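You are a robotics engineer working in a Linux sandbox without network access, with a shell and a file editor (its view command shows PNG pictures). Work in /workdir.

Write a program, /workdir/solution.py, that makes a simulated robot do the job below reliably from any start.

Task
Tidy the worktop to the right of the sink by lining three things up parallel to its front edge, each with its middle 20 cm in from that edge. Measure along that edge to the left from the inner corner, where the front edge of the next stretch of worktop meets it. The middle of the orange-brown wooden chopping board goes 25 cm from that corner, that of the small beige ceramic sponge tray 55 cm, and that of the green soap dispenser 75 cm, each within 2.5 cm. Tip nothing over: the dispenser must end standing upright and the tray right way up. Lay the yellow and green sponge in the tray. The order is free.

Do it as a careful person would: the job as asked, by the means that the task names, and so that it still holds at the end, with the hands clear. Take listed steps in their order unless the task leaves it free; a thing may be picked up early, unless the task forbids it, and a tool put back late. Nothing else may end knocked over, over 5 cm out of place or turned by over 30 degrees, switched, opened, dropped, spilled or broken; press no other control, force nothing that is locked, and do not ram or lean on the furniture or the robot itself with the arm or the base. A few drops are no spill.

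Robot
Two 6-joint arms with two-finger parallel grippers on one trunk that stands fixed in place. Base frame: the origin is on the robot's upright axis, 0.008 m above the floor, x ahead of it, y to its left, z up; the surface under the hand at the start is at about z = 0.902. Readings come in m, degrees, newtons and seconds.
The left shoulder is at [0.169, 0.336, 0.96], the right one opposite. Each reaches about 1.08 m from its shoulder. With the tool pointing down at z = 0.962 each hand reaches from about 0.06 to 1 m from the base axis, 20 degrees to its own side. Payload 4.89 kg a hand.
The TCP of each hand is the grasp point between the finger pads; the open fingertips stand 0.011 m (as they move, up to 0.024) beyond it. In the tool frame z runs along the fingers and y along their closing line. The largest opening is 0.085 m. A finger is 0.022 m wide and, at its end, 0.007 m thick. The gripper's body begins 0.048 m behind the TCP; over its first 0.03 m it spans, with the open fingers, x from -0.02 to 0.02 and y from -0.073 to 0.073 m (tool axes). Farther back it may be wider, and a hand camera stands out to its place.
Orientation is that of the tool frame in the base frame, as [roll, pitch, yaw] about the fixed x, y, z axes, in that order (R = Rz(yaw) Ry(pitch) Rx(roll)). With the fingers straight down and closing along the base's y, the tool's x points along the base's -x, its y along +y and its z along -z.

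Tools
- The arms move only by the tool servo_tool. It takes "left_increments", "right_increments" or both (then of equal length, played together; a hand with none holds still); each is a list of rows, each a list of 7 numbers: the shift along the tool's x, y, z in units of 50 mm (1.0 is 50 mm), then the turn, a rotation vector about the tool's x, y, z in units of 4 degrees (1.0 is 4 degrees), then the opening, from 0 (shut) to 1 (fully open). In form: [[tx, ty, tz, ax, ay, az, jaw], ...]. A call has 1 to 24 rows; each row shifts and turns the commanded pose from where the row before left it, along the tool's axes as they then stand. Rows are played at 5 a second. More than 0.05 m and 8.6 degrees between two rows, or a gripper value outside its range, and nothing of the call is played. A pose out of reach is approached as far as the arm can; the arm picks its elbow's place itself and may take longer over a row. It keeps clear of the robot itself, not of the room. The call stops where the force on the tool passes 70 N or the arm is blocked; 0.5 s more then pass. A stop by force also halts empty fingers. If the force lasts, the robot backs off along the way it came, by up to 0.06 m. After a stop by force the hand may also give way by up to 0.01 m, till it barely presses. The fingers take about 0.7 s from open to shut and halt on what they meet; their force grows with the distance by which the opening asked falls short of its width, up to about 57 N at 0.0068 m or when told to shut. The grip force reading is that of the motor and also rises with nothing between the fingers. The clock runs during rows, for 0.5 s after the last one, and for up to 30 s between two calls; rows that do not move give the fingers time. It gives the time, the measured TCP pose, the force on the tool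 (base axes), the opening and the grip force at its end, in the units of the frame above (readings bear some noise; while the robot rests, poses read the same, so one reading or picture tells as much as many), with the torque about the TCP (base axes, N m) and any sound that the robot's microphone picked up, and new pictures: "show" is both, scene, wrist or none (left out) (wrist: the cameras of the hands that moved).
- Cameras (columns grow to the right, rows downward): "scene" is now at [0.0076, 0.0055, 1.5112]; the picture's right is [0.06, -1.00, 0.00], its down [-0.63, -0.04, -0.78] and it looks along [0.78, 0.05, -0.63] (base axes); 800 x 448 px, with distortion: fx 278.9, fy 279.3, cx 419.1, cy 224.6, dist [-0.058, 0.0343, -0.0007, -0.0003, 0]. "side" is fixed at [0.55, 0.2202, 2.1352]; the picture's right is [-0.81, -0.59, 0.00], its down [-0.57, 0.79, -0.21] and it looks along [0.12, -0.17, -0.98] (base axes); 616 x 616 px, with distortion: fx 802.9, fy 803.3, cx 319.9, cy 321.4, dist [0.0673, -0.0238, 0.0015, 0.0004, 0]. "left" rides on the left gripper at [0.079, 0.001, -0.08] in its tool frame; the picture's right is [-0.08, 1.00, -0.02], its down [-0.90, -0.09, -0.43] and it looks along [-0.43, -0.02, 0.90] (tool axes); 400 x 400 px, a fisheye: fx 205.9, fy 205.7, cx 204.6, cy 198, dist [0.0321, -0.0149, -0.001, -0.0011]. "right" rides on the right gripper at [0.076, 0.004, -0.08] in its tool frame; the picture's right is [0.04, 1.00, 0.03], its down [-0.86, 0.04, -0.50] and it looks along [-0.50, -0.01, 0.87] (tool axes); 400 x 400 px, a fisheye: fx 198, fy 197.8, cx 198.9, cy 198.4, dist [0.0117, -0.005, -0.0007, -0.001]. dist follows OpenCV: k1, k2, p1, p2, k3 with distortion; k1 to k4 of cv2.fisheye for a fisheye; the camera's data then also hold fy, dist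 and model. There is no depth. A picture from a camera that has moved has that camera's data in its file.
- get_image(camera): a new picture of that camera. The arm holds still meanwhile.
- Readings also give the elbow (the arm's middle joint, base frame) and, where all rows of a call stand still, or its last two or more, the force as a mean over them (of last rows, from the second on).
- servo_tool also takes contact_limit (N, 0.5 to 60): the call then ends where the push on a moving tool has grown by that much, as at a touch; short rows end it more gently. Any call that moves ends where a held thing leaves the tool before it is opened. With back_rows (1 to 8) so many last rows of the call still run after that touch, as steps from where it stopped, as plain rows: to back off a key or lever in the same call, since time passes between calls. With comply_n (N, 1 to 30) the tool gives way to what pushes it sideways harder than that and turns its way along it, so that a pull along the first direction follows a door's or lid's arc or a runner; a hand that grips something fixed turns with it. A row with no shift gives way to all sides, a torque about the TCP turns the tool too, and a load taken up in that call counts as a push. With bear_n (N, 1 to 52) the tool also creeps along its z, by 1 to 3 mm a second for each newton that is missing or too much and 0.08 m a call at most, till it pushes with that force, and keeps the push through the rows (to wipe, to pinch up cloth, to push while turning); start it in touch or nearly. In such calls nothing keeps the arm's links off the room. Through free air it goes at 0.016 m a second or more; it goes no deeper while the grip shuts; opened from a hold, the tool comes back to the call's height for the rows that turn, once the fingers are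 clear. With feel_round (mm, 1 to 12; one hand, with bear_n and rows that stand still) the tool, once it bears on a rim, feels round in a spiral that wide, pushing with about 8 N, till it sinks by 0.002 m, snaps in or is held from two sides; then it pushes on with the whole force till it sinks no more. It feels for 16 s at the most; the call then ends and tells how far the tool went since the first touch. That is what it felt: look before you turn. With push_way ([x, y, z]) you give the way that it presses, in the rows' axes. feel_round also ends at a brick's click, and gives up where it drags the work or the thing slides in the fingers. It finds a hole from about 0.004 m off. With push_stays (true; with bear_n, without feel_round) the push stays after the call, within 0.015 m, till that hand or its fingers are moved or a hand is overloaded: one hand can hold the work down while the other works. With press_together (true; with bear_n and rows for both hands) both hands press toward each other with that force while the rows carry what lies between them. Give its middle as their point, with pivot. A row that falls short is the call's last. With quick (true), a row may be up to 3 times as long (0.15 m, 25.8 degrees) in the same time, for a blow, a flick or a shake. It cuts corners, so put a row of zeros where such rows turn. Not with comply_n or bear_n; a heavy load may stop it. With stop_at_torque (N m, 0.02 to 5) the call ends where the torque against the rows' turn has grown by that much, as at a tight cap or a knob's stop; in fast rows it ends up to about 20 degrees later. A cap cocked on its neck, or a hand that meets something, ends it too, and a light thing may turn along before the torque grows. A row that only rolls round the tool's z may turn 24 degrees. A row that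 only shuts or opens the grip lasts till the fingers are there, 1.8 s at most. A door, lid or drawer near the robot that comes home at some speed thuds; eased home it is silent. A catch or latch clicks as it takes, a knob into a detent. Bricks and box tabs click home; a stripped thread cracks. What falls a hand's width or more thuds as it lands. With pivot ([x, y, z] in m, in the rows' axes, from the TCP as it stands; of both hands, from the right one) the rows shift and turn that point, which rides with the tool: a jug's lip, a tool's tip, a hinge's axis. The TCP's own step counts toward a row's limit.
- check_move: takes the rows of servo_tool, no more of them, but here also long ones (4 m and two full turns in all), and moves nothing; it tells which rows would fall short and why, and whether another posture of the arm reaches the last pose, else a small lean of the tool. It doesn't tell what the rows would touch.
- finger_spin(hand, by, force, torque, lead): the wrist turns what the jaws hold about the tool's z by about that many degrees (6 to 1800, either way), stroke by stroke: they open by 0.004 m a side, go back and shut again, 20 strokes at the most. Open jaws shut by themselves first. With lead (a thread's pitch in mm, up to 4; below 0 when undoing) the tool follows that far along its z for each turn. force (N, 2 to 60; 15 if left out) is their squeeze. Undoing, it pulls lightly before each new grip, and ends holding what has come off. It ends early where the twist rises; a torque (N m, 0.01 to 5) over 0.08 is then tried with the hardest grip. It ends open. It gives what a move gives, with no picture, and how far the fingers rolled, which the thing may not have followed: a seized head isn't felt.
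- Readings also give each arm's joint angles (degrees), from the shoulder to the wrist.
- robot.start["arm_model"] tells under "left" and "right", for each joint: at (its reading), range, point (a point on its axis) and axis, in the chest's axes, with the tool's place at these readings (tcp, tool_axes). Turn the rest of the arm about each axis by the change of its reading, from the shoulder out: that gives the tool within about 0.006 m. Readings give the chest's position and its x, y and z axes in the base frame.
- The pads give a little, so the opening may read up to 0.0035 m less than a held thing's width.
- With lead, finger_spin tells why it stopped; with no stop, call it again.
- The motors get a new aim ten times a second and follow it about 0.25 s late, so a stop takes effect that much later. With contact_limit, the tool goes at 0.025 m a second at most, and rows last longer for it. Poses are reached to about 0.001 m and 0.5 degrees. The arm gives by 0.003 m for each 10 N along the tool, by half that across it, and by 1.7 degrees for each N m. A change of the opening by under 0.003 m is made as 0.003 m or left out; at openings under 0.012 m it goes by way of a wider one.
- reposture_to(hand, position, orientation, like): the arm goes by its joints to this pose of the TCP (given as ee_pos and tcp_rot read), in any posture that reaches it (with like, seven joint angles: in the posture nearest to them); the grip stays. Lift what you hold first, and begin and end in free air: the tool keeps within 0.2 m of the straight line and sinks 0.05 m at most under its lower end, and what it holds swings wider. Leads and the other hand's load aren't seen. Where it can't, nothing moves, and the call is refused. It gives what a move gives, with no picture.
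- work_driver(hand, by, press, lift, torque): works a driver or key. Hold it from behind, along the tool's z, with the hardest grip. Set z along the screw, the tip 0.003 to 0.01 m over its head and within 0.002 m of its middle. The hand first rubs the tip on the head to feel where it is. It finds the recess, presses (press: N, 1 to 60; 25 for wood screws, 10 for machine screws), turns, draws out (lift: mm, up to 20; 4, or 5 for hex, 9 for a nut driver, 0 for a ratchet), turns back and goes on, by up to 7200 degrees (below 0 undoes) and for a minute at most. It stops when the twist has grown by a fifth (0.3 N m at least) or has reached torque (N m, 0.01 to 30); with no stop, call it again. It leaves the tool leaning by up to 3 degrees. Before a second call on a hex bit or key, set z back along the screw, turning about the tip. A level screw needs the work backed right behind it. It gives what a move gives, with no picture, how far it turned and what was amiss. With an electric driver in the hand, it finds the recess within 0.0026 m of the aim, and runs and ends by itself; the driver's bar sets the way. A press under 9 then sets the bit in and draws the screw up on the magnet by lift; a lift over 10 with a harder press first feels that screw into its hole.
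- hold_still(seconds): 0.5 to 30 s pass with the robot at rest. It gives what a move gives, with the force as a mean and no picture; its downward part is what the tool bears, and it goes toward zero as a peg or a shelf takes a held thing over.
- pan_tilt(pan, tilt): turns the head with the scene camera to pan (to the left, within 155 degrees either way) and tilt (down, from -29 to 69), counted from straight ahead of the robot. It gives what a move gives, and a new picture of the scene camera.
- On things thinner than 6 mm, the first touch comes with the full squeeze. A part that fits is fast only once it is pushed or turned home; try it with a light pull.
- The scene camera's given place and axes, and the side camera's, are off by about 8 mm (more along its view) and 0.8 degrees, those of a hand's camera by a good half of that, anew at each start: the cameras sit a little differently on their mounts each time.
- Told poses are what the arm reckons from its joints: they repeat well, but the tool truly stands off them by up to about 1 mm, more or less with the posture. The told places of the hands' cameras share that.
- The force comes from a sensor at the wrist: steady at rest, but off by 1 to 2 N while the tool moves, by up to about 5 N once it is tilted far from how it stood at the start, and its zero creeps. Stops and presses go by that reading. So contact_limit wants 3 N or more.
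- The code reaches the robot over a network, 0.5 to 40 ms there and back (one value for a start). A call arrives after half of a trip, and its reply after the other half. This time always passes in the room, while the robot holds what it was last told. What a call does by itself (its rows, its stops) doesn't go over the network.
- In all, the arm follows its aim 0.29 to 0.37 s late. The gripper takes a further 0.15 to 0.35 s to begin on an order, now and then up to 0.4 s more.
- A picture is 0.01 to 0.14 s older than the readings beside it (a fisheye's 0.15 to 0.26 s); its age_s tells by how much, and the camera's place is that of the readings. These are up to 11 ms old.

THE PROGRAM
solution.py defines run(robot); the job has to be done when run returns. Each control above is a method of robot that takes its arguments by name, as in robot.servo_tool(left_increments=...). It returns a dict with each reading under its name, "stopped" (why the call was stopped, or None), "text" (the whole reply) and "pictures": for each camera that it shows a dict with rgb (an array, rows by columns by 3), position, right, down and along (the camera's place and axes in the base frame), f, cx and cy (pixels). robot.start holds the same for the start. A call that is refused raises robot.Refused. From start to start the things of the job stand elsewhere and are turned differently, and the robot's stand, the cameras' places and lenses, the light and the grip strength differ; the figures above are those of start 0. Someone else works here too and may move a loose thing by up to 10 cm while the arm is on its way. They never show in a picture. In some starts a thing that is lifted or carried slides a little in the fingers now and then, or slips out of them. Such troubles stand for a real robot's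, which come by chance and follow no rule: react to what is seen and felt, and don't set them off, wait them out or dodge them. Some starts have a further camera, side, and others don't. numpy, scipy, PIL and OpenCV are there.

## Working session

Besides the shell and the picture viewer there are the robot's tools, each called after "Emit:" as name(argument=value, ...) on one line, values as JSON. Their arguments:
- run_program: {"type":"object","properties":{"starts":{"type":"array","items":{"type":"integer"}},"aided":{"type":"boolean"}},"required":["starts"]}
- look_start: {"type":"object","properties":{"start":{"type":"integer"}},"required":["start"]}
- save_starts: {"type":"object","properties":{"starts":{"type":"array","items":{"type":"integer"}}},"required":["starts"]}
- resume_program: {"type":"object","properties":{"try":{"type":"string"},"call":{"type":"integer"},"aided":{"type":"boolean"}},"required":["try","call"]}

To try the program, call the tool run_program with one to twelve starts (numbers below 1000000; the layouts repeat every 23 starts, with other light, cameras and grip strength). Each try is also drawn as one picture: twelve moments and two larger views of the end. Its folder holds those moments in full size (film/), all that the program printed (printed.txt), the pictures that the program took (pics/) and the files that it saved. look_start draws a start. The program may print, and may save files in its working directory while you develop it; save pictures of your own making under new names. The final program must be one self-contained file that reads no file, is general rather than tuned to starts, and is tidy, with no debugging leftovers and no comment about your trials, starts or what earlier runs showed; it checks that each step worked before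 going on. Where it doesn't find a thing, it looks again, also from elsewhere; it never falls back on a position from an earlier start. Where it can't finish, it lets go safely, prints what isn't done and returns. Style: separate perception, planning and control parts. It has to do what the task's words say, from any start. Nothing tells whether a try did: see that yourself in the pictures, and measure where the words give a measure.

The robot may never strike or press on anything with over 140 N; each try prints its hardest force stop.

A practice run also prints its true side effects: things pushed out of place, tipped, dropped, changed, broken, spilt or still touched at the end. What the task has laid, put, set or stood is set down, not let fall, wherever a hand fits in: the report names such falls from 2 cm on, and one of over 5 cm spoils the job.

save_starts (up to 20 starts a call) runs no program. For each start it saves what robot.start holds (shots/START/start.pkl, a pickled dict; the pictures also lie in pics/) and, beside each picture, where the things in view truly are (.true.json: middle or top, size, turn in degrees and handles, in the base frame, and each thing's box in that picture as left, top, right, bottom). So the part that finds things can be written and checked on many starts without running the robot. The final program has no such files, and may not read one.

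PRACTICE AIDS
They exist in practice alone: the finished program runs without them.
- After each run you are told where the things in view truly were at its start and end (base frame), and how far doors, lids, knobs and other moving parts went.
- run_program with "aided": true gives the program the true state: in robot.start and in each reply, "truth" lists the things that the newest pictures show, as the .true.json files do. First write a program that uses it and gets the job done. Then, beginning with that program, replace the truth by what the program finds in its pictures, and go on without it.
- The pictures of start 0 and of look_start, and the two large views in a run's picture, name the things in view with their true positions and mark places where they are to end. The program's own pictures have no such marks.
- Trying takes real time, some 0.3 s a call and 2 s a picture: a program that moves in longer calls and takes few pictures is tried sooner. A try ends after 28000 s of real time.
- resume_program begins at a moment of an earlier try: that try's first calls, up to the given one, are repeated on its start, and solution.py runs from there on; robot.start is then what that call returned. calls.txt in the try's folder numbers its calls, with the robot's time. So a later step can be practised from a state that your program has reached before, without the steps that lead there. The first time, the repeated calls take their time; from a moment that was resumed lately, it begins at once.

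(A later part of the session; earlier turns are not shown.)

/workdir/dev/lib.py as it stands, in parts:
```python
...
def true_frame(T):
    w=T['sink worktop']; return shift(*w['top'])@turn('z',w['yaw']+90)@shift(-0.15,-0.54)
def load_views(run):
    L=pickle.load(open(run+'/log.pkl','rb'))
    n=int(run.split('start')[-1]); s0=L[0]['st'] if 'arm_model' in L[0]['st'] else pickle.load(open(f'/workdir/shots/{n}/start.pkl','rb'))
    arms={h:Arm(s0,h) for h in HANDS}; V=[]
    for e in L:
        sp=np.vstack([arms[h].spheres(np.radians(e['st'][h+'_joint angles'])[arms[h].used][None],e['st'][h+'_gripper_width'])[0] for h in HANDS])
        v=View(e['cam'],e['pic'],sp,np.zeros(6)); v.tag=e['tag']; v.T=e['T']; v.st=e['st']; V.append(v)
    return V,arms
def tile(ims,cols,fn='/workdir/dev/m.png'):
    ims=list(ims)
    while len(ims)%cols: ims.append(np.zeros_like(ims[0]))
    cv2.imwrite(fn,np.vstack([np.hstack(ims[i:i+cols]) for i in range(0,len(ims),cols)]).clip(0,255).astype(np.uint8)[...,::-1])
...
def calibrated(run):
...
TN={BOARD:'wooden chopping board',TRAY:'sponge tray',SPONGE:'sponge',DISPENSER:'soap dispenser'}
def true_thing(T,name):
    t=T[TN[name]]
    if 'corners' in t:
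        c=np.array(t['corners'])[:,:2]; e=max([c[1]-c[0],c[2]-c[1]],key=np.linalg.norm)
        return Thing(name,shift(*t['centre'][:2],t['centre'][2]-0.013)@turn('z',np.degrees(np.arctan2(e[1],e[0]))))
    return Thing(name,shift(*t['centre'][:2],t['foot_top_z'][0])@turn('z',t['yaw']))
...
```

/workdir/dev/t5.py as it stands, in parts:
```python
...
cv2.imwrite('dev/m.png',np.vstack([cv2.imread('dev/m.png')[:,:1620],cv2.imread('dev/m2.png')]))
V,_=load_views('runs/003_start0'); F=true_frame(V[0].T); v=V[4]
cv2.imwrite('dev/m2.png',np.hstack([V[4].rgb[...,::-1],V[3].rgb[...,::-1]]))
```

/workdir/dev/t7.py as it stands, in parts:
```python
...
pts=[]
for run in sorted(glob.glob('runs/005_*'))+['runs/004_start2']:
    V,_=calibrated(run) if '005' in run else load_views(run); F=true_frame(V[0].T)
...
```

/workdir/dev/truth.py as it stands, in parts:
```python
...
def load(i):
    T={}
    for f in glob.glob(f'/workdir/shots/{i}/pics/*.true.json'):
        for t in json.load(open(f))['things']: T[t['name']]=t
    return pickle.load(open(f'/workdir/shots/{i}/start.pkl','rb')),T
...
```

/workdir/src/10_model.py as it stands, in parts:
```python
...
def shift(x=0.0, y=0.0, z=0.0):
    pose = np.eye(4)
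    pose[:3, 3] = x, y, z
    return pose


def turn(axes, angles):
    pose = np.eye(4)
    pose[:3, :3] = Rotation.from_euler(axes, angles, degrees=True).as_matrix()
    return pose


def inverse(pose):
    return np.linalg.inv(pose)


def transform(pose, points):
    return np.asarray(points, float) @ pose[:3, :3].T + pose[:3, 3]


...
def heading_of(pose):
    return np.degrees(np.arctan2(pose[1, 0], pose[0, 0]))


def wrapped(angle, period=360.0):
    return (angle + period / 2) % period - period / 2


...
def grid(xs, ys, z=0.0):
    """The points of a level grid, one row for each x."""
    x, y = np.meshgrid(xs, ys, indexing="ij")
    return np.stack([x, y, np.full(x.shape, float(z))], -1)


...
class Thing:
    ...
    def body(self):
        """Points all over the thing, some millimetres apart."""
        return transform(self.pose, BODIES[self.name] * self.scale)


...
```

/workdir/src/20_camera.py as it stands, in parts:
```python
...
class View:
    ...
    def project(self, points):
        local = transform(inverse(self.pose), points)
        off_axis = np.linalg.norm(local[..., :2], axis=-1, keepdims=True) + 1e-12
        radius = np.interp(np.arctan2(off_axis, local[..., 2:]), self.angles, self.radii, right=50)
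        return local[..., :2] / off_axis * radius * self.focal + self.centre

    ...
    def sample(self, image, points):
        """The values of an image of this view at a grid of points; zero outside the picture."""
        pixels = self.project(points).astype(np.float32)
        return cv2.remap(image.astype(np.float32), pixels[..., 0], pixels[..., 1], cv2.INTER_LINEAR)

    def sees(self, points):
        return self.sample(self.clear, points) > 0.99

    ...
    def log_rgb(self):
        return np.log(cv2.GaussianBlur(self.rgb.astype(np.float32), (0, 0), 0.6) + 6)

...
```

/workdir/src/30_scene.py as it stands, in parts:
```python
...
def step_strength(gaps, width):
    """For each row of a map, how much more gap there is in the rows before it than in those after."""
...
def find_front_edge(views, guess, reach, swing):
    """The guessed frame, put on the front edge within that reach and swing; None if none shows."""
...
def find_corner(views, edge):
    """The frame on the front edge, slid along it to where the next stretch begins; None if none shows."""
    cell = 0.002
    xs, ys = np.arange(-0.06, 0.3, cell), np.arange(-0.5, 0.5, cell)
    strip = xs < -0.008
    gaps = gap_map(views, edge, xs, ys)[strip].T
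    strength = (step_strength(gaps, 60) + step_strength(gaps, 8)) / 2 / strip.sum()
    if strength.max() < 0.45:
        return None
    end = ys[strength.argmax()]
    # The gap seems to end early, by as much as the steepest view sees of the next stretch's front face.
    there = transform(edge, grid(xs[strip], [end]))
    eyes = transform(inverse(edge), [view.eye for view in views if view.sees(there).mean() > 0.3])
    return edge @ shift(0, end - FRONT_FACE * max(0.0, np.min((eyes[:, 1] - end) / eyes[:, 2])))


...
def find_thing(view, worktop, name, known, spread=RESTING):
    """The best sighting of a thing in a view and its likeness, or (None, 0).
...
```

```bash
cd /workdir && cat dev/lib.py dev/base.py dev/t8.py dev/e3.py dev/mlog.py; ls runs
```

```text
import glob,pickle,sys,time
exec(compile(''.join(open(f).read() for f in sorted(glob.glob('/workdir/src/*.py'))),'ALL','exec'))
np.set_printoptions(precision=4,suppress=True,linewidth=170)
def true_frame(T):
    w=T['sink worktop']; return shift(*w['top'])@turn('z',w['yaw']+90)@shift(-0.15,-0.54)
def load_views(run):
    L=pickle.load(open(run+'/log.pkl','rb'))
    n=int(run.split('start')[-1]); s0=L[0]['st'] if 'arm_model' in L[0]['st'] else pickle.load(open(f'/workdir/shots/{n}/start.pkl','rb'))
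    arms={h:Arm(s0,h) for h in HANDS}; V=[]
    for e in L:
        sp=np.vstack([arms[h].spheres(np.radians(e['st'][h+'_joint angles'])[arms[h].used][None],e['st'][h+'_gripper_width'])[0] for h in HANDS])
        v=View(e['cam'],e['pic'],sp,np.zeros(6)); v.tag=e['tag']; v.T=e['T']; v.st=e['st']; V.append(v)
    return V,arms
def tile(ims,cols,fn='/workdir/dev/m.png'):
    ims=list(ims)
    while len(ims)%cols: ims.append(np.zeros_like(ims[0]))
    cv2.imwrite(fn,np.vstack([np.hstack(ims[i:i+cols]) for i in range(0,len(ims),cols)]).clip(0,255).astype(np.uint8)[...,::-1])
import os
def calibrated(run):
    V,arms=load_views(run); z=V[0].T['sink worktop']['top'][2]; fn='/workdir/dev/cal_'+os.path.basename(run)+'.pkl'
    if os.path.exists(fn): M=pickle.load(open(fn,'rb'))
    else:
        M={}
        for h in HANDS:
            vs=[v for v in V if v.camera==h][:7]
            for it in range(2):
                M[h]=calibrate(vs,z,0.0003)[0]
                for v in vs: v.remount(M[h])
        pickle.dump(M,open(fn,'wb'))
    for v in V:
        if v.camera in M: v.remount(M[v.camera])
    return V,arms
TN={BOARD:'wooden chopping board',TRAY:'sponge tray',SPONGE:'sponge',DISPENSER:'soap dispenser'}
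def true_thing(T,name):
    t=T[TN[name]]
    if 'corners' in t:
        c=np.array(t['corners'])[:,:2]; e=max([c[1]-c[0],c[2]-c[1]],key=np.linalg.norm)
        return Thing(name,shift(*t['centre'][:2],t['centre'][2]-0.013)@turn('z',np.degrees(np.arctan2(e[1],e[0]))))
    return Thing(name,shift(*t['centre'][:2],t['foot_top_z'][0])@turn('z',t['yaw']))
def sil(v,pts,pad=0):
    ax=unit(pts.mean(0)-v.eye); B=np.linalg.svd(ax[None])[2][1:]; d=pts-v.eye; eq=ConvexHull(d@B.T/(d@ax)[:,None]).equations
    r=v.pixel_rays@v.pose[:3,:3].T; dd=r@ax; return ((r@B.T/np.maximum(dd,1e-3)[...,None])@eq[:,:2].T+eq[:,2]).max(2)<pad
import pickle
import numpy as np, cv2
from scipy.spatial.transform import Rotation as Rot

DOWN = np.diag([-1.0, 1.0, -1.0])
def rz(d): return Rot.from_euler('z', d, degrees=True).as_matrix()
def ry(d): return Rot.from_euler('y', d, degrees=True).as_matrix()
def rx(d): return Rot.from_euler('x', d, degrees=True).as_matrix()

class Bot:
    def __init__(s, robot):
        s.r = robot; s.st = robot.start; s.jaw = {h: min(1, s.st[h+'_gripper_width']/0.085) for h in ('left','right')}; s.T = {}; s.log = []
        s.take(robot.start)
    def take(s, rep):
        if 'left_ee_pos' in rep: s.st = rep
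        tr = rep.get('truth') or []
        if isinstance(tr, dict): tr = tr.get('things', [])
        for t in tr: s.T[t['name']] = t
        return rep
    def pose(s, h): return np.array(s.st[h+'_ee_pos']), Rot.from_euler('xyz', s.st[h+'_tcp_rot'], degrees=True).as_matrix()
    def rows(s, h, p, R, step=0.045, turn=8.0, jaw=None):
        p0, R0 = s.pose(h); p = np.array(p, float)
        rv = Rot.from_matrix(R0.T @ R).as_rotvec()
        n = max(1, int(np.ceil(max(np.linalg.norm(p-p0)/step, np.degrees(np.linalg.norm(rv))/turn))))
        if jaw is not None: s.jaw[h] = jaw
        out = []
        for i in range(n):
            Ri = R0 @ Rot.from_rotvec(rv*i/n).as_matrix()
            out.append([*(Ri.T @ (p-p0)/n/0.05), *(np.degrees(rv)/n/4), s.jaw[h]])
        return [[float(x) for x in r] for r in out]
    def move(s, h, p, R=None, step=0.045, turn=8.0, jaw=None, **kw):
        if R is None: R = s.pose(h)[1]
        rows = s.rows(h, p, R, step, turn, jaw)
        for i in range(0, len(rows), 24):
            rep = s.take(s.r.servo_tool(**{h+'_increments': rows[i:i+24]}, **kw))
            if rep['stopped']: print('STOP', rep['stopped']); break
        q, Q = s.pose(h)
        print(h, 't=%.1f' % s.st['time_s'], 'at', q, 'err', np.round(q-p, 4), 'rot %.2f' % np.degrees(Rot.from_matrix(Q.T@R).magnitude()), 'F', s.st[h+'_force'], 'M', s.st[h+'_moment'], 'w', s.st[h+'_gripper_width'])
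        return rep
    def grip(s, h, jaw, n=1):
        s.jaw[h] = jaw
        rep = s.take(s.r.servo_tool(**{h+'_increments': [[0,0,0,0,0,0,jaw]]*n}))
        print(h, 't=%.1f' % s.st['time_s'], 'grip', jaw, s.st[h+'_gripper_width'], s.st[h+'_gripper_force'], 'F', s.st[h+'_force'], s.pose(h)[0], rep['stopped'])
        return rep
    def pic(s, cam, tag=''):
        rep = s.take(s.r.get_image(camera=cam))
        s.log.append(dict(tag=tag, cam=cam, pic=rep['pictures'][cam], st={k: v for k, v in s.st.items() if k not in ('pictures',)}, T=dict(s.T)))
        return rep
    def save(s): pickle.dump(s.log, open('log.pkl', 'wb'))
    def frame(s):
        w = s.T['sink worktop']; a = np.radians(w['yaw']+90); n = np.array([np.cos(a), np.sin(a), 0]); l = np.array([-n[1], n[0], 0])
        o = np.array(w['top']) - 0.15*n - 0.54*l
        return (lambda u, v, h: o + u*l + v*n + [0, 0, h]), w['yaw']+90
exec(open('/workdir/dev/lib.py').read())
def fe(F,G):
    if G is None: return 'NONE'
    d=inverse(F)@G; m=transform(inverse(G)@F,[0,0.5,0]); return 'v %.1f yaw %.2f u %.1f'%(-m[0]*1000,heading_of(d),d[1,3]*1000)
ims=[]
for run in sorted(glob.glob('runs/005_*')):
    V,_=calibrated(run); F=true_frame(V[0].T); t=time.time()
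    H=[v for v in V if v.camera!='scene']; R=[v for v in H if v.camera=='right']
    e1=find_front_edge(R[:3],shift(0.35,-0.6,F[2,3]),0.22,14); e2=find_front_edge(H,F@shift(0.005,0.02)@turn('z',0.7),0.03,2)
    print(run[9:],fe(F,e1),'|',fe(F,find_corner(R[:3],e1)),'|',fe(F,find_corner([v for v in R if v.tag!='R5'],e2)),'|',fe(F,find_corner(R,e2)),'%.1fs'%(time.time()-t))
    K={}
    for name in (BOARD,TRAY,DISPENSER,SPONGE):
        tt=true_thing(V[-1].T,name); out=[]; t=time.time(); best=(None,0)
        for v in V:
            th,sc=find_thing(v,F,name,K)
            if sc>best[1]: best=th,sc
            out.append('    -     ' if th is None else '%2.0f/%2.0f/%.2f'%(np.linalg.norm((th.place-tt.place)[:2])*1000,0 if name==DISPENSER else abs(wrapped(heading_of(th.pose)-heading_of(tt.pose),180)),sc))
        K[name]=best[0]
        print('   ',name[-5:],' '.join(out).replace('0.','.'),'s=%.2f %.0fs'%(best[0].scale,time.time()-t))
    C=transform(inverse(F),find_clutter(H,F,K.values()))
    P=transform(F,grid(np.arange(0.65,0,-0.0025),np.arange(0.95,0,-0.0025),0.015)); im=V[8].sample(V[8].rgb,P)*1.5
    im[((0.65-C[:,0])/0.0025).astype(int),((0.95-C[:,1])/0.0025).astype(int)]=(255,0,0); ims.append(im)
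tile(ims,4)
def run(robot):
    import io, contextlib
    with contextlib.redirect_stdout(io.StringIO()) as out:
        b = Bot(robot); W, yaw = b.frame()
        def look(h, p, head, tilt, tag):
            b.move(h, p, rz(head) @ ry(-tilt) @ DOWN); b.take(robot.hold_still(seconds=0.5)); b.pic(h, tag)
        for c in ('right', 'left', 'scene'):
            b.log.append(dict(tag='start', cam=c, pic=robot.start['pictures'][c], st={k: v for k, v in robot.start.items() if k != 'pictures'}, T=dict(b.T)))
        b.move('left', [0.38, 0.58, 1.2], DOWN)
        look('right', [0.54, -0.10, 1.19], 40, -15, 'R2')
        look('right', [0.44, -0.32, 1.19], -40, -5, 'R3')
        u0 = (-0.48 - W(0, 0.11, 0)[1])
        look('right', W(u0, 0.09, 0.27), yaw, 0, 'R4')
        look('right', W(-0.02, 0.11, 0.22), yaw, 0, 'R5')
        look('left', W(0.72, 0.12, 0.27), yaw, 0, 'L1')
        look('left', W(0.58, 0.30, 0.28), yaw-40, 20, 'L2')
        look('left', W(0.74, 0.32, 0.28), yaw+30, 25, 'L3')
        b.move('left', [0.38, 0.58, 1.2], DOWN)
        look('right', W(0.40, 0.28, 0.27), yaw+10, 20, 'R6')
        b.save()
    print([l for l in out.getvalue().splitlines() if 'STOP' in l])
import pickle,sys,cv2,numpy as np
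L=pickle.load(open(sys.argv[1]+'/log.pkl','rb')); cols=int(sys.argv[2]); sc=float(sys.argv[3]); ids=[int(a) for a in sys.argv[4:]]
ims=[]
for i,e in enumerate(L):
    if (ids and i not in ids) or (not ids and e['cam'] not in('left','right')): continue
    im=e['pic']['rgb'][...,::-1]
    if e['cam'] in('left','right'): im=im[::-1,::-1]
    im=cv2.resize(im.copy(),None,fx=sc,fy=sc,interpolation=cv2.INTER_AREA if sc<1 else cv2.INTER_CUBIC)
    cv2.putText(im,f"{i} {e['cam'][0]} {e['tag']}",(5,20),0,0.6,(0,255,255),2); ims.append(im)
while len(ims)%cols: ims.append(np.zeros_like(ims[0]))
cv2.imwrite('/workdir/dev/m.png',np.vstack([np.hstack(ims[i:i+cols]) for i in range(0,len(ims),cols)]))
003_start0
004_start2
005_start1
005_start11
005_start13
005_start15
005_start19
005_start22
005_start3
005_start4
005_start6
005_start8
```

View /workdir/start0/pics/000_scene.png

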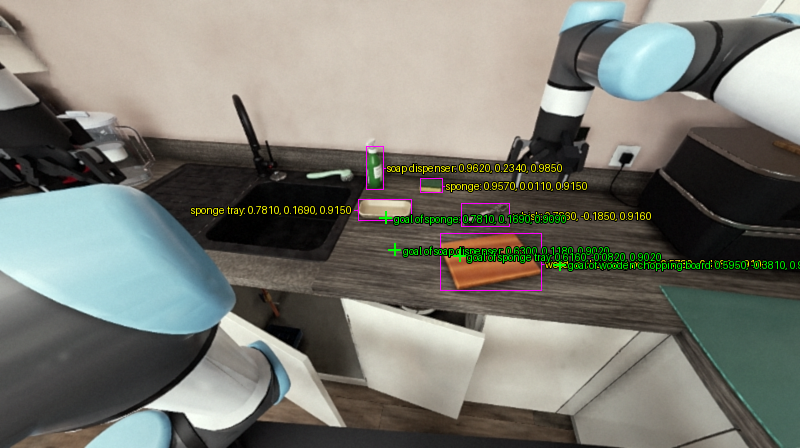

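View /workdir/start0/pics/000_side.png

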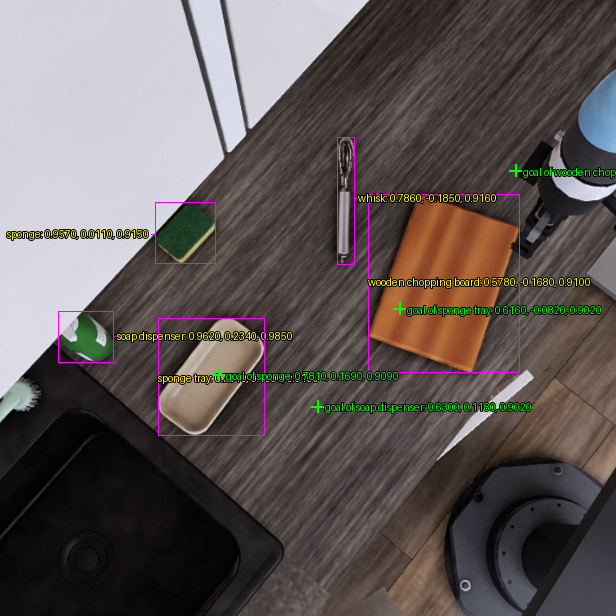

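```bash
cd /workdir && cat dev/e1.py dev/e2.py dev/truth.py; python dev/mlog.py runs/005_start1 5 0.8
```

```text
def run(robot):
    b = Bot(robot); W, yaw = b.frame(); D = rz(yaw) @ DOWN
    print(type(robot.start.get('truth')), [m for m in dir(robot) if not m.startswith('_')])
    r = robot.check_move(right_increments=[[-14,0,0,0,0,0,1]]); print({k:v for k,v in r.items()})
    r = robot.check_move(right_increments=[[-2,0,0,0,0,0,1]]); print({k:v for k,v in r.items()})
    r = b.pic('right'); print({k:v for k,v in r.items() if k not in ('pictures','truth')})
    r = b.move('right', W(0.0, 0.11, 0.22), D); print(r['text']); b.pic('right', 'corner'); b.pic('scene', 'corner')
    b.take(robot.pan_tilt(pan=-45, tilt=15)); b.pic('scene','right'); b.take(robot.pan_tilt(pan=0, tilt=0)); b.pic('scene','up'); b.take(robot.pan_tilt(pan=45, tilt=15)); b.pic('scene','left'); b.take(robot.pan_tilt(pan=-8, tilt=45))
    for u in (0.3, 0.6):
        b.move('right', W(u, 0.11, 0.22), D); b.pic('right', 'edge')
    b.move('right', W(0.72, 0.12, 0.06), D, jaw=0); b.grip('right', 0); b.pic('right', 'shut'); b.pic('scene', 'shut')
    r = b.move('right', W(0.72, 0.12, 0.0), D, step=0.004, contact_limit=4); print(r['text'], W(0,0,0))
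    b.move('right', W(0.72, 0.12, 0.06), D); b.grip('right', 1)
    r = b.move('right', W(0.72, 0.12, 0.0), D, step=0.003, contact_limit=4); print(r['text'])
    b.move('right', W(0.72, 0.12, 0.12), D)
    c = np.array(b.T['wooden chopping board']['centre']); by = b.T['wooden chopping board']['yaw']+90
    B = rz(by) @ DOWN
    b.move('right', c+[0,0,0.15], B); b.pic('right', 'board'); print(b.T['wooden chopping board'])
    c = np.array(b.T['wooden chopping board']['centre'])
    b.move('right', c+[0,0,0.035], B)
    b.move('right', c+[0,0,0.0], B, step=0.003, contact_limit=4)
    r = b.take(robot.servo_tool(right_increments=[[0,0,0,0,0,0,1]]*6, bear_n=20)); print(r['text'])
    p = b.pose('right')[0]; g = W(0.25, 0.2, 0); g[2] = p[2]
    r = b.move('right', g, D, step=0.012, bear_n=20); print(r['text']); b.pic('right', 'dragged'); print(b.T['wooden chopping board'], g, yaw)
    b.move('right', g+[0,0,0.2], D); b.pic('right', 'after'); print(b.T['wooden chopping board'], g, yaw)
    t = np.array(b.T['sponge tray']['centre']); d = np.array(b.T['soap dispenser']['centre'])
    b.move('left', t+[0,0,0.25], D); b.pic('left', 'tray')
    b.move('left', t+[0.03,0,0.1], D); b.pic('left', 'tray')
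    b.move('left', t+[-0.03,0,0.1], rz(yaw) @ ry(-60) @ DOWN); b.pic('left', 'disp'); b.pic('scene'); b.pic('side')
    b.move('right', t+[-0.12,-0.27,0.16], rz(90) @ ry(-60) @ DOWN); b.pic('right', 'otherhand')
    d = np.array(b.T['soap dispenser']['centre'])
    b.move('left', d+[-0.07,0,0.02], rz(yaw) @ ry(-60) @ DOWN); b.pic('left', 'disp'); b.pic('right', 'otherhand')
    b.save()
def run(robot):
    b = Bot(robot); W, yaw = b.frame(); D = rz(yaw) @ DOWN
    def show(n): t=b.T[n]; print('   ', n, t['centre'], t.get('yaw'), 'tilt', t.get('tilt'), t.get('foot_top_z'))
    b.move('right', W(0.5, 0.2, 0.26), rz(yaw+35) @ ry(-62) @ DOWN)
    for spin, jaws in ((35, (1, 0.7, 0.35, 0)), (-55, (1,))):
        b.move('left', W(0.60, 0.34, 0.16), rz(yaw+spin) @ DOWN)
        for j in jaws:
            b.grip('left', j); b.pic('right', 'hand')
    b.move('right', W(0.2, 0.15, 0.26), D)
    for tilt in (20, 10):
        for _ in range(2):
            b.pic('left', 'tray'); t = b.T['sponge tray']; c = np.array(t['centre']); ty = t['yaw']+90; c[2] = t['foot_top_z'][0]; show('sponge tray')
            R = rz(ty) @ ry(-tilt) @ rz(-90) @ DOWN
            tip = c + rz(ty) @ np.array([-0.037, 0, 0.010]); p = tip - 0.024*R[:, 2]
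            b.move('left', p - 0.05*R[:, 2], R, jaw=0.35)
        b.move('left', p, R, step=0.005, contact_limit=5); b.pic('left', 'at'); show('sponge tray')
        b.grip('left', 0); b.pic('left', 'shut'); show('sponge tray')
        b.move('left', p+[0,0,0.02], R, step=0.005); b.pic('left', 'up'); show('sponge tray')
        b.move('left', p+[-0.05,0,0.02], R, step=0.02); b.take(robot.hold_still(seconds=2)); b.pic('left', 'up'); show('sponge tray')
        b.move('left', p+[-0.05,0,-0.003], R, step=0.003, contact_limit=4); b.pic('left', 'down'); show('sponge tray')
        b.grip('left', 0.35); b.move('left', p+[-0.05,0,0.08], R); b.pic('left', 'free'); show('sponge tray')
    b.move('left', W(0.8, 0.25, 0.2), D)
    for _ in range(2):
        b.pic('left', 'disp'); t = b.T['soap dispenser']; c = np.array(t['centre']); c[2] = t['foot_top_z'][0]; show('soap dispenser')
        R = rz(yaw-15) @ ry(-62) @ DOWN; p = c + [0,0,0.085] - 0.006*R[:,2]
        b.move('left', p - 0.06*R[:,2], R, jaw=1)
    b.move('left', p, R, step=0.01, contact_limit=4); b.pic('left', 'at'); show('soap dispenser')
    b.grip('left', 0.45); b.pic('left', 'shut'); show('soap dispenser')
    b.move('left', p+[0,0,0.015], R, step=0.005); b.pic('left', 'up'); show('soap dispenser')
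    b.move('left', p+[-0.03,0,0.015], R, step=0.02); b.pic('left', 'up'); show('soap dispenser')
    b.move('left', p+[-0.03,0,-0.005], R, step=0.003, contact_limit=4); b.pic('left', 'down'); show('soap dispenser')
    b.grip('left', 1); b.move('left', b.pose('left')[0]-0.08*R[:,2], R); b.pic('left', 'free'); show('soap dispenser')
    b.save()
import json,glob,pickle,numpy as np
def load(i):
    T={}
    for f in glob.glob(f'/workdir/shots/{i}/pics/*.true.json'):
        for t in json.load(open(f))['things']: T[t['name']]=t
    return pickle.load(open(f'/workdir/shots/{i}/start.pkl','rb')),T
if __name__=='__main__':
    names=set()
    for i in range(40):
        s,T=load(i); names|=set(T)
        w=T['sink worktop']; a=np.radians(w['yaw']+90); n=np.array([np.cos(a),np.sin(a)]); l=np.array([-n[1],n[0]])
        o=np.array(w['top'][:2])
        # start 0: tray goal (0.616,-0.082) -> offset
        def uv(p):
            d=np.array(p[:2])-o; return '(%.2f,%.2f)'%(d@l+0.54,d@n+0.15)
        print(i,'side' in s['pictures'],'edge x %.2f yaw %d z %.3f'%(o[0]-0.15,w['yaw']+90,w['top'][2]),' '.join(k.split()[-1][:5]+uv(T[k]['centre'])+('%d'%(T[k]['yaw']-w['yaw']) if 'yaw' in T[k] else '') for k in ['wooden chopping board','sponge tray','soap dispenser','sponge','whisk'] if k in T), [k for k in T if k.split()[0] not in('wooden','sponge','soap','whisk','sink','worktop','mixer')], s['pictures']['scene']['f'])
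    print(names)
```

```bash
cd /workdir && sed -i 's|strength = (step_strength(gaps, 60) + step_strength(gaps, 8)) / 2 / strip.sum()|strength = -(step_strength(gaps, 60) + step_strength(gaps, 8)) / 2 / strip.sum()|' src/30_scene.py && cat > dev/t9.py <<'EOF'
exec(open('/workdir/dev/lib.py').read())
def fe(F,G):
    if G is None: return 'NONE'
    d=inverse(F)@G; m=transform(inverse(G)@F,[0,0.5,0]); return 'v %.1f yaw %.2f u %.1f'%(-m[0]*1000,heading_of(d),d[1,3]*1000)
ims=[]
for run in sorted(glob.glob('runs/005_*')):
    V,_=calibrated(run); F=true_frame(V[0].T); t=time.time()
    H=[v for v in V if v.camera!='scene']; R=[v for v in H if v.camera=='right']
    e1=find_front_edge(R[:3],shift(0.35,-0.6,F[2,3]),0.22,14); e2=find_front_edge(H,F@shift(0.005,0.02)@turn('z',0.7),0.03,2)
    print(run[9:],fe(F,e1),'|',fe(F,find_corner(R[:3],e1)),'|',fe(F,find_corner([v for v in R if v.tag!='R5'],e2)),'|',fe(F,find_corner(R,e2)),'%.1fs'%(time.time()-t))
    xs,ys=np.arange(0.1,-0.15,-0.001),np.arange(0.2,-0.1,-0.001)
    r5=[v for v in R if v.tag=='R5'][0]; r4=[v for v in R if v.tag=='R4'][0]
    for r in (r4,r5):
        im=r.sample(r.rgb,transform(F,grid(xs,ys)))*1.8; im[100,::4]=(255,0,0); im[::4,200]=(255,0,0); ims.append(im)
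tile(ims,4)
EOF
python dev/t9.py
```

```text
start1 v 4.4 yaw -0.10 u 26.6 | v 4.4 yaw -0.10 u -66.6 | v 6.2 yaw -0.30 u -38.4 | v 6.2 yaw -0.30 u -21.9 1.7s
start11 v 3.1 yaw 0.60 u -28.6 | v 3.1 yaw 0.60 u -13.5 | v 4.1 yaw 0.70 u -3.8 | v 4.1 yaw 0.70 u 4.1 1.6s
start13 v 3.7 yaw 0.20 u -36.0 | v 3.7 yaw 0.20 u 171.7 | v 6.1 yaw -0.10 u -22.2 | v 6.1 yaw -0.10 u -7.9 1.6s
start15 v 3.4 yaw 0.30 u -36.6 | v 3.4 yaw 0.30 u 174.7 | v 4.1 yaw 0.30 u -2.3 | v 4.1 yaw 0.30 u 4.0 1.6s
start19 v 5.8 yaw 0.80 u 64.4 | NONE | v 6.1 yaw 0.00 u 116.8 | v 6.1 yaw 0.00 u -8.2 1.6s
start22 v 5.2 yaw 0.10 u 13.0 | NONE | v 6.1 yaw -0.10 u 77.7 | v 6.1 yaw -0.10 u -17.9 1.7s
start3 v 4.5 yaw 0.70 u 42.1 | NONE | v 6.1 yaw 0.70 u -9.2 | v 6.1 yaw 0.70 u -1.9 1.6s
start4 v 3.1 yaw 0.80 u -6.9 | v 3.1 yaw 0.80 u 193.3 | v 6.1 yaw 0.40 u -5.7 | v 6.1 yaw 0.40 u -20.6 1.7s
start6 v 3.4 yaw 0.30 u -35.6 | NONE | v 4.1 yaw 0.10 u -52.0 | v 4.1 yaw 0.10 u -39.1 1.6s
start8 v 5.9 yaw -0.60 u 123.8 | v 5.9 yaw -0.60 u 241.0 | v 6.2 yaw -0.40 u 154.2 | v 6.2 yaw -0.40 u -1.9 1.7s
```

View /workdir/dev/m.png

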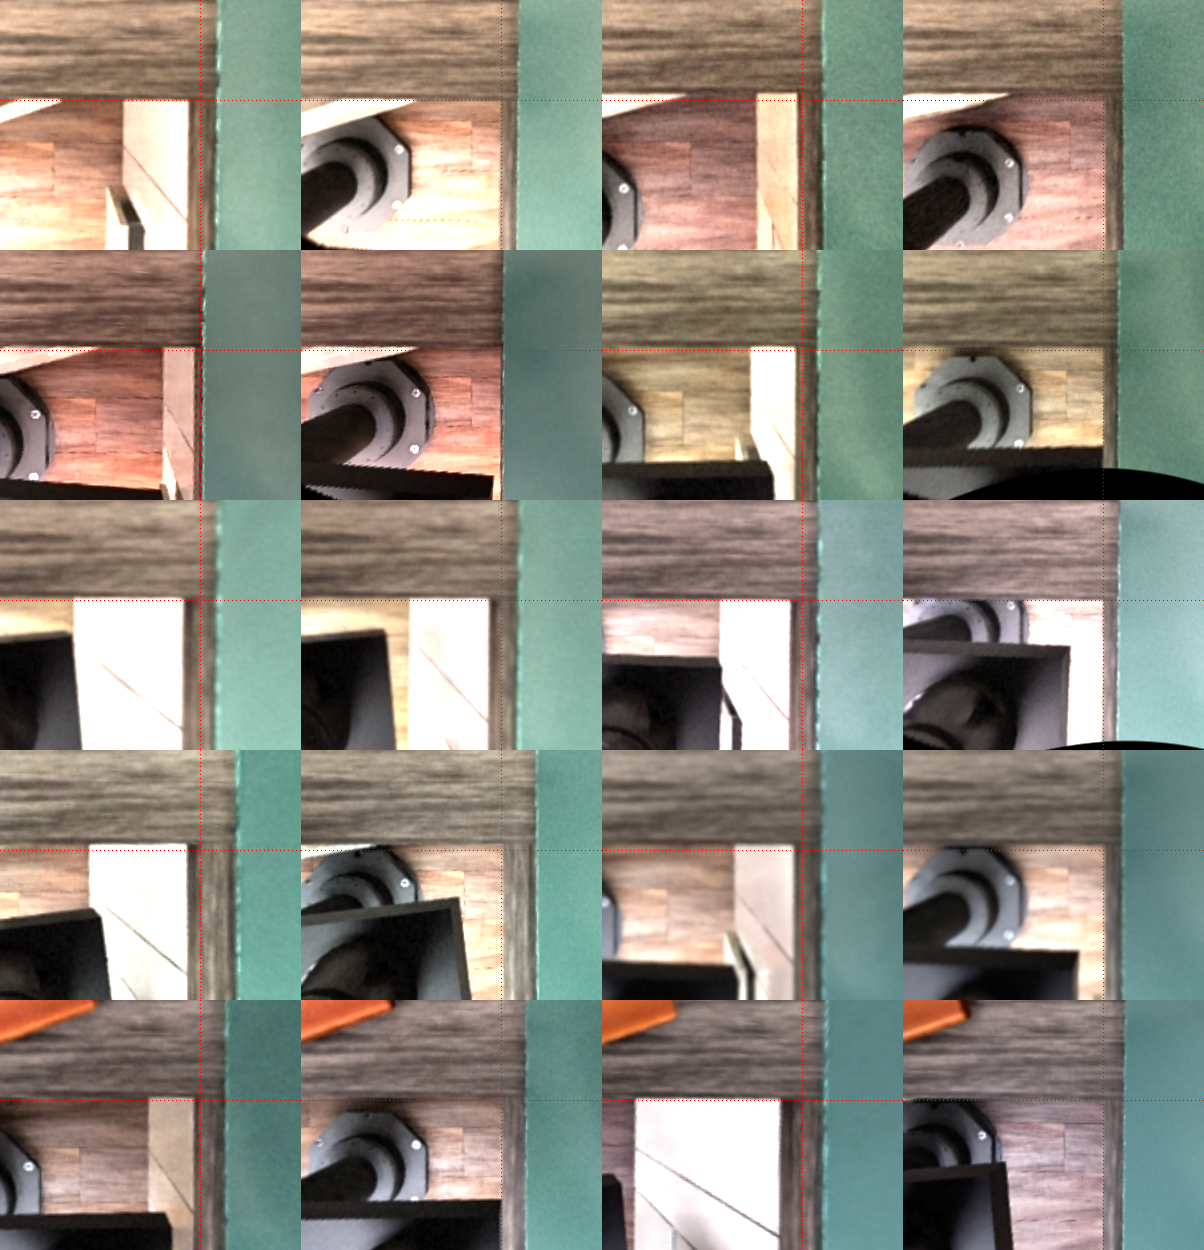

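```bash
cd /workdir && cat > dev/t10.py <<'EOF'
exec(open('/workdir/dev/lib.py').read())
def worktop_grey(view, worktop):
    top = transform(worktop, grid(np.arange(0.02, WORKTOP_DEPTH, 0.01), np.arange(0, WORKTOP_LENGTH, 0.01)))
    seen = view.sees(top)
    return np.median(view.sample(view.log_rgb, top)[seen] if seen.any() else view.log_rgb[view.clear], 0)
def corner_in(view, edge):
    cell=0.002
    xs, ys = np.arange(-0.034, -0.008, cell), np.arange(-0.4, 0.4, cell)
    pts=transform(edge, grid(xs, ys)); 
    ref=transform(edge, grid(-xs+0.005, ys)); s=view.sees(ref)
    if s.sum()<100: return None
    c=view.sample(view.log_rgb,pts)-np.median(view.sample(view.log_rgb,ref)[s],0)
    red,green,blue=np.moveaxis(c,2,0)
    gaps=np.where(view.sees(pts),np.clip((red-0.2)/0.4,0,1)*(green-red<0.22),np.nan).T
    st=-(step_strength(gaps,40)+step_strength(gaps,5))/2/len(xs)
    end=ys[st.argmax()]-cell/2; eye=transform(inverse(edge),view.eye)
    return st.max(),end,(eye[1]-end)/eye[2]
D=[]
for run in sorted(glob.glob('runs/005_*')):
    V,_=calibrated(run); F=true_frame(V[0].T)
    out=[]
    for v in V:
        if v.camera=='left': continue
        r=corner_in(v,F@shift(0.002))
        out.append(v.tag[:2]+(' -' if r is None else ' %.2f/%.0f/%.2f'%(r[0],r[1]*1000,r[2])))
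        if r and r[0]>0.5 and v.camera=='right' and abs(r[1]-0.04*r[2])<0.025: D.append(r)
    print(run[9:],' | '.join(out))
D=np.array(D); print(np.polyfit(np.maximum(D[:,2],0),D[:,1],1)); 
EOF
python dev/t10.py
```

```text
start1 st 0.93/55/1.10 | st 0.37/51/1.03 | R2 0.92/57/1.12 | R3 0.75/37/0.84 | R4 0.86/11/0.32 | R5 0.41/3/-0.10 | R6 -
start11 st 0.93/41/0.98 | st 0.40/21/0.97 | R2 0.94/45/1.02 | R3 0.42/27/0.76 | R4 0.77/5/0.22 | R5 0.60/171/-0.64 | R6 -
start13 st 0.60/23/0.64 | st 0.01/389/0.31 | R2 0.95/43/0.94 | R3 0.95/23/0.70 | R4 0.73/7/0.17 | R5 0.73/1/-0.09 | R6 -
start15 st 0.23/275/0.43 | st 0.93/53/0.89 | R2 0.24/273/0.43 | R3 0.98/23/0.73 | R4 0.84/7/0.23 | R5 0.72/165/-0.60 | R6 -
start19 st 0.10/43/0.96 | st 0.08/321/0.49 | R2 -0.00/-401/2.55 | R3 0.93/47/0.98 | R4 0.98/17/0.52 | R5 0.97/13/0.40 | R6 -
start22 st -0.00/-401/2.18 | st 0.02/337/0.43 | R2 -0.00/-401/2.36 | R3 0.94/33/0.83 | R4 0.96/13/0.35 | R5 0.91/1/-0.07 | R6 -
start3 st 0.32/301/0.38 | st 0.61/35/0.92 | R2 0.28/363/0.45 | R3 0.94/37/0.93 | R4 0.97/13/0.47 | R5 0.86/-3/-0.04 | R6 -
start4 st 0.17/151/0.38 | st 0.05/349/0.43 | R2 0.93/49/1.09 | R3 0.95/27/0.81 | R4 0.90/9/0.30 | R5 0.94/-1/-0.05 | R6 -
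start6 st 0.49/75/1.27 | st 0.28/43/0.88 | R2 0.89/47/1.01 | R3 0.88/25/0.74 | R4 0.79/7/0.24 | R5 0.60/-1/-0.04 | R6 -
start8 st 0.75/41/0.94 | st 0.05/27/1.06 | R2 -0.00/-401/2.59 | R3 0.95/53/1.09 | R4 0.95/21/0.68 | R5 0.43/-1/-0.04 | R6 -
[ 0.0473 -0.0041]
```

```bash
cd /workdir && python - <<'EOF'
import pickle,numpy as np
s=pickle.load(open('shots/0/start.pkl','rb'))
for k,v in s['arm_model']['right'].items(): print(k,v)
print([k for k in s if k not in('arm_model',)])
EOF
cat > dev/t11.py <<'EOF'
exec(open('/workdir/dev/lib.py').read())
ims=[]
for run in ('runs/003_start0','runs/004_start2'):
    V,_=load_views(run); F=true_frame(V[0].T)
    for i,v in enumerate(V):
        if v.camera not in HANDS or v.tag in('hand','edge','corner','','otherhand'): continue
        out=[]; im=v.rgb.copy()
        K={n:true_thing(v.T,n) for n in TN if TN[n] in v.T}
        for name in K:
            t=time.time(); th,sc=find_thing(v,F,name,K); tt=K[name]
            out.append('%s '%name[-5:]+('  -  ' if th is None else '%s %.0f %.2f'%(np.round((th.place-tt.place)[:2]*1000),wrapped(heading_of(th.pose)-heading_of(tt.pose),180),sc))+' %.1fs'%(time.time()-t))
            if th: cv2.polylines(im,[cv2.convexHull(v.project(th.body()).clip(-2000,2000).astype(np.int32))],True,(255,0,255),1)
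        print(run[5:8],i,v.tag,' | '.join(out)); im=cv2.resize(im[::-1,::-1],(260,260)); cv2.putText(im,f'{i} {v.tag}',(5,15),0,0.5,(255,255,0),1); ims.append(im)
tile(ims,6)
EOF
python dev/t11.py
```

```text
at [8.77, -0.35, 0.0, 80.76, 80.49, 90.01, 8.75]
range [[-170.0, 170.0], [-95.0, 112.0], [0.0, 0.0], [2.0, 164.0], [-66.0, 273.0], [-170.0, 170.0], [-175.0, 175.0]]
point [[0.06, -0.42, 0.0], [0.039, -0.2836, 0.0], [0.039, -0.2836, 0.0], [0.0564, -0.4135, 0.425], [0.4384, -0.3546, 0.4903], [0.419, -0.229, 0.4903], [0.518, -0.2138, 0.3904]]
axis [[0.0, 0.0, 1.0], [-0.1524, 0.9883, 0.0], [0.0, 0.0, 0.0], [-0.1524, 0.9883, 0.0], [0.1524, -0.9883, 0.0], [-0.9883, -0.1524, -0.0013], [0.0013, 0.0, -1.0]]
slides [False, False, False, False, False, False, False]
tcp [0.5182, -0.2138, 0.2484]
tool_axes [[-1.0, -0.0004, -0.0013], [-0.0004, 1.0, 0.0], [0.0013, 0.0, -1.0]]
['stopped', 'text', 'time_s', 'left_ee_pos', 'left_tcp_rot', 'left_force', 'left_moment', 'left_gripper_width', 'left_gripper_force', 'left_joint angles', 'left_elbow', 'right_ee_pos', 'right_tcp_rot', 'right_force', 'right_moment', 'right_gripper_width', 'right_gripper_force', 'right_joint angles', 'right_elbow', 'chest position', 'chest axes', 'head pan, tilt', 'pictures']
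003 8 shut board [-3. 10.] 0 0.93 0.1s |  tray   -   0.0s | ponge   -   0.0s | enser   -   0.0s
003 10 board board [-4.  1.] 0 1.00 0.1s |  tray   -   0.0s | ponge   -   0.0s | enser   -   0.0s
003 11 dragged board   -   0.1s |  tray   -   0.0s | ponge   -   0.0s | enser   -   0.0s
003 12 after board [-2.  4.] 1 0.99 0.1s |  tray   -   0.0s | ponge   -   0.0s | enser   -   0.0s
003 13 tray board   -   0.0s |  tray [-1.  1.] -0 0.99 0.0s | ponge [ 4. -9.] -1 0.84 0.1s | enser [1. 2.] 10 0.97 0.1s
003 14 tray board   -   0.0s |  tray [-0.  2.] -0 1.00 0.1s | ponge   -   0.1s | enser   -   0.1s
003 15 disp board   -   0.0s |  tray [9. 5.] 0 0.77 0.1s | ponge [-20.   7.] 4 0.82 0.2s | enser [-1.  6.] -17 0.97 0.1s
003 19 disp board   -   0.0s |  tray   -   0.2s | ponge   -   0.2s | enser [-8.  4.] 0 0.98 0.1s
004 5 tray board [-1. -0.] 0 1.00 0.1s |  tray [ 1. -0.] 0 0.91 0.1s | ponge [-1.  2.] -1 0.98 0.1s | enser [3. 4.] 14 0.80 0.1s
004 6 tray board   -   0.2s |  tray [-0.  3.] -0 0.98 0.1s | ponge   -   0.0s | enser [2. 5.] 1 0.92 0.1s
004 7 at board   -   0.1s |  tray [-0.  1.] 0 0.96 0.1s | ponge   -   0.0s | enser [1. 3.] 2 0.89 0.1s
004 8 shut board   -   0.1s |  tray [ 1. -3.] -1 0.95 0.1s | ponge   -   0.0s | enser [2. 3.] 4 0.89 0.1s
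004 9 up board   -   0.1s |  tray [ 3. -3.] -1 0.95 0.1s | ponge   -   0.0s | enser [3. 3.] 2 0.88 0.1s
004 10 up board   -   0.1s |  tray [ 2. -1.] 0 0.95 0.1s | ponge   -   0.0s | enser [-0.  4.] 34 0.89 0.1s
004 11 down board   -   0.1s |  tray [ 3. -1.] -0 0.94 0.1s | ponge   -   0.0s | enser   -   0.1s
004 12 free board   -   0.2s |  tray [-1.  0.] 0 0.98 0.1s | ponge   -   0.0s | enser [-2.  4.] 4 0.93 0.1s
004 13 tray board   -   0.2s |  tray [-2.  1.] 0 0.98 0.1s | ponge   -   0.0s | enser [-2.  4.] 4 0.93 0.1s
004 14 tray board   -   0.2s |  tray [-1.  1.] -0 0.97 0.1s | ponge   -   0.0s | enser   -   0.1s
004 15 at board   -   0.2s |  tray [0. 1.] 0 0.96 0.1s | ponge   -   0.0s | enser   -   0.1s
004 16 shut board   -   0.2s |  tray [3. 4.] 0 0.95 0.1s | ponge   -   0.0s | enser   -   0.1s
004 17 up board   -   0.2s |  tray [3. 2.] -2 0.94 0.1s | ponge   -   0.0s | enser   -   0.1s
004 18 up board   -   0.2s |  tray [4. 2.] -1 0.95 0.1s | ponge   -   0.0s | enser   -   0.1s
004 19 down board   -   0.1s |  tray [4. 4.] 0 0.94 0.0s | ponge   -   0.0s | enser   -   0.1s
004 20 free board   -   0.2s |  tray [0. 0.] -0 0.98 0.0s | ponge   -   0.0s | enser [-0.  4.] -2 0.89 0.1s
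004 21 disp board [ 2. -2.] 1 0.97 0.1s |  tray [ 1. -2.] 0 0.94 0.0s | ponge [3. 3.] -1 1.00 0.1s | enser   -   0.0s
004 22 disp board   -   0.0s |  tray   -   0.0s | ponge   -   0.1s | enser [-7.  7.] 4 1.00 0.1s
004 23 at board   -   0.0s |  tray   -   0.0s | ponge   -   0.0s | enser [-6.  7.] 66 0.86 0.1s
004 24 shut board   -   0.0s |  tray   -   0.0s | ponge   -   0.0s | enser   -   0.1s
004 25 up board   -   0.0s |  tray   -   0.0s | ponge   -   0.2s | enser [-7.  6.] 19 0.82 0.1s
004 26 up board   -   0.0s |  tray   -   0.0s | ponge   -   0.1s | enser [-6.  5.] -20 0.82 0.1s
004 27 down board   -   0.0s |  tray   -   0.1s | ponge   -   0.0s | enser [-4.  6.] 21 0.82 0.1s
004 28 free board   -   0.0s |  tray   -   0.0s | ponge [-16.  20.] -20 0.80 0.1s | enser [-8.  6.] 4 1.00 0.1s
```

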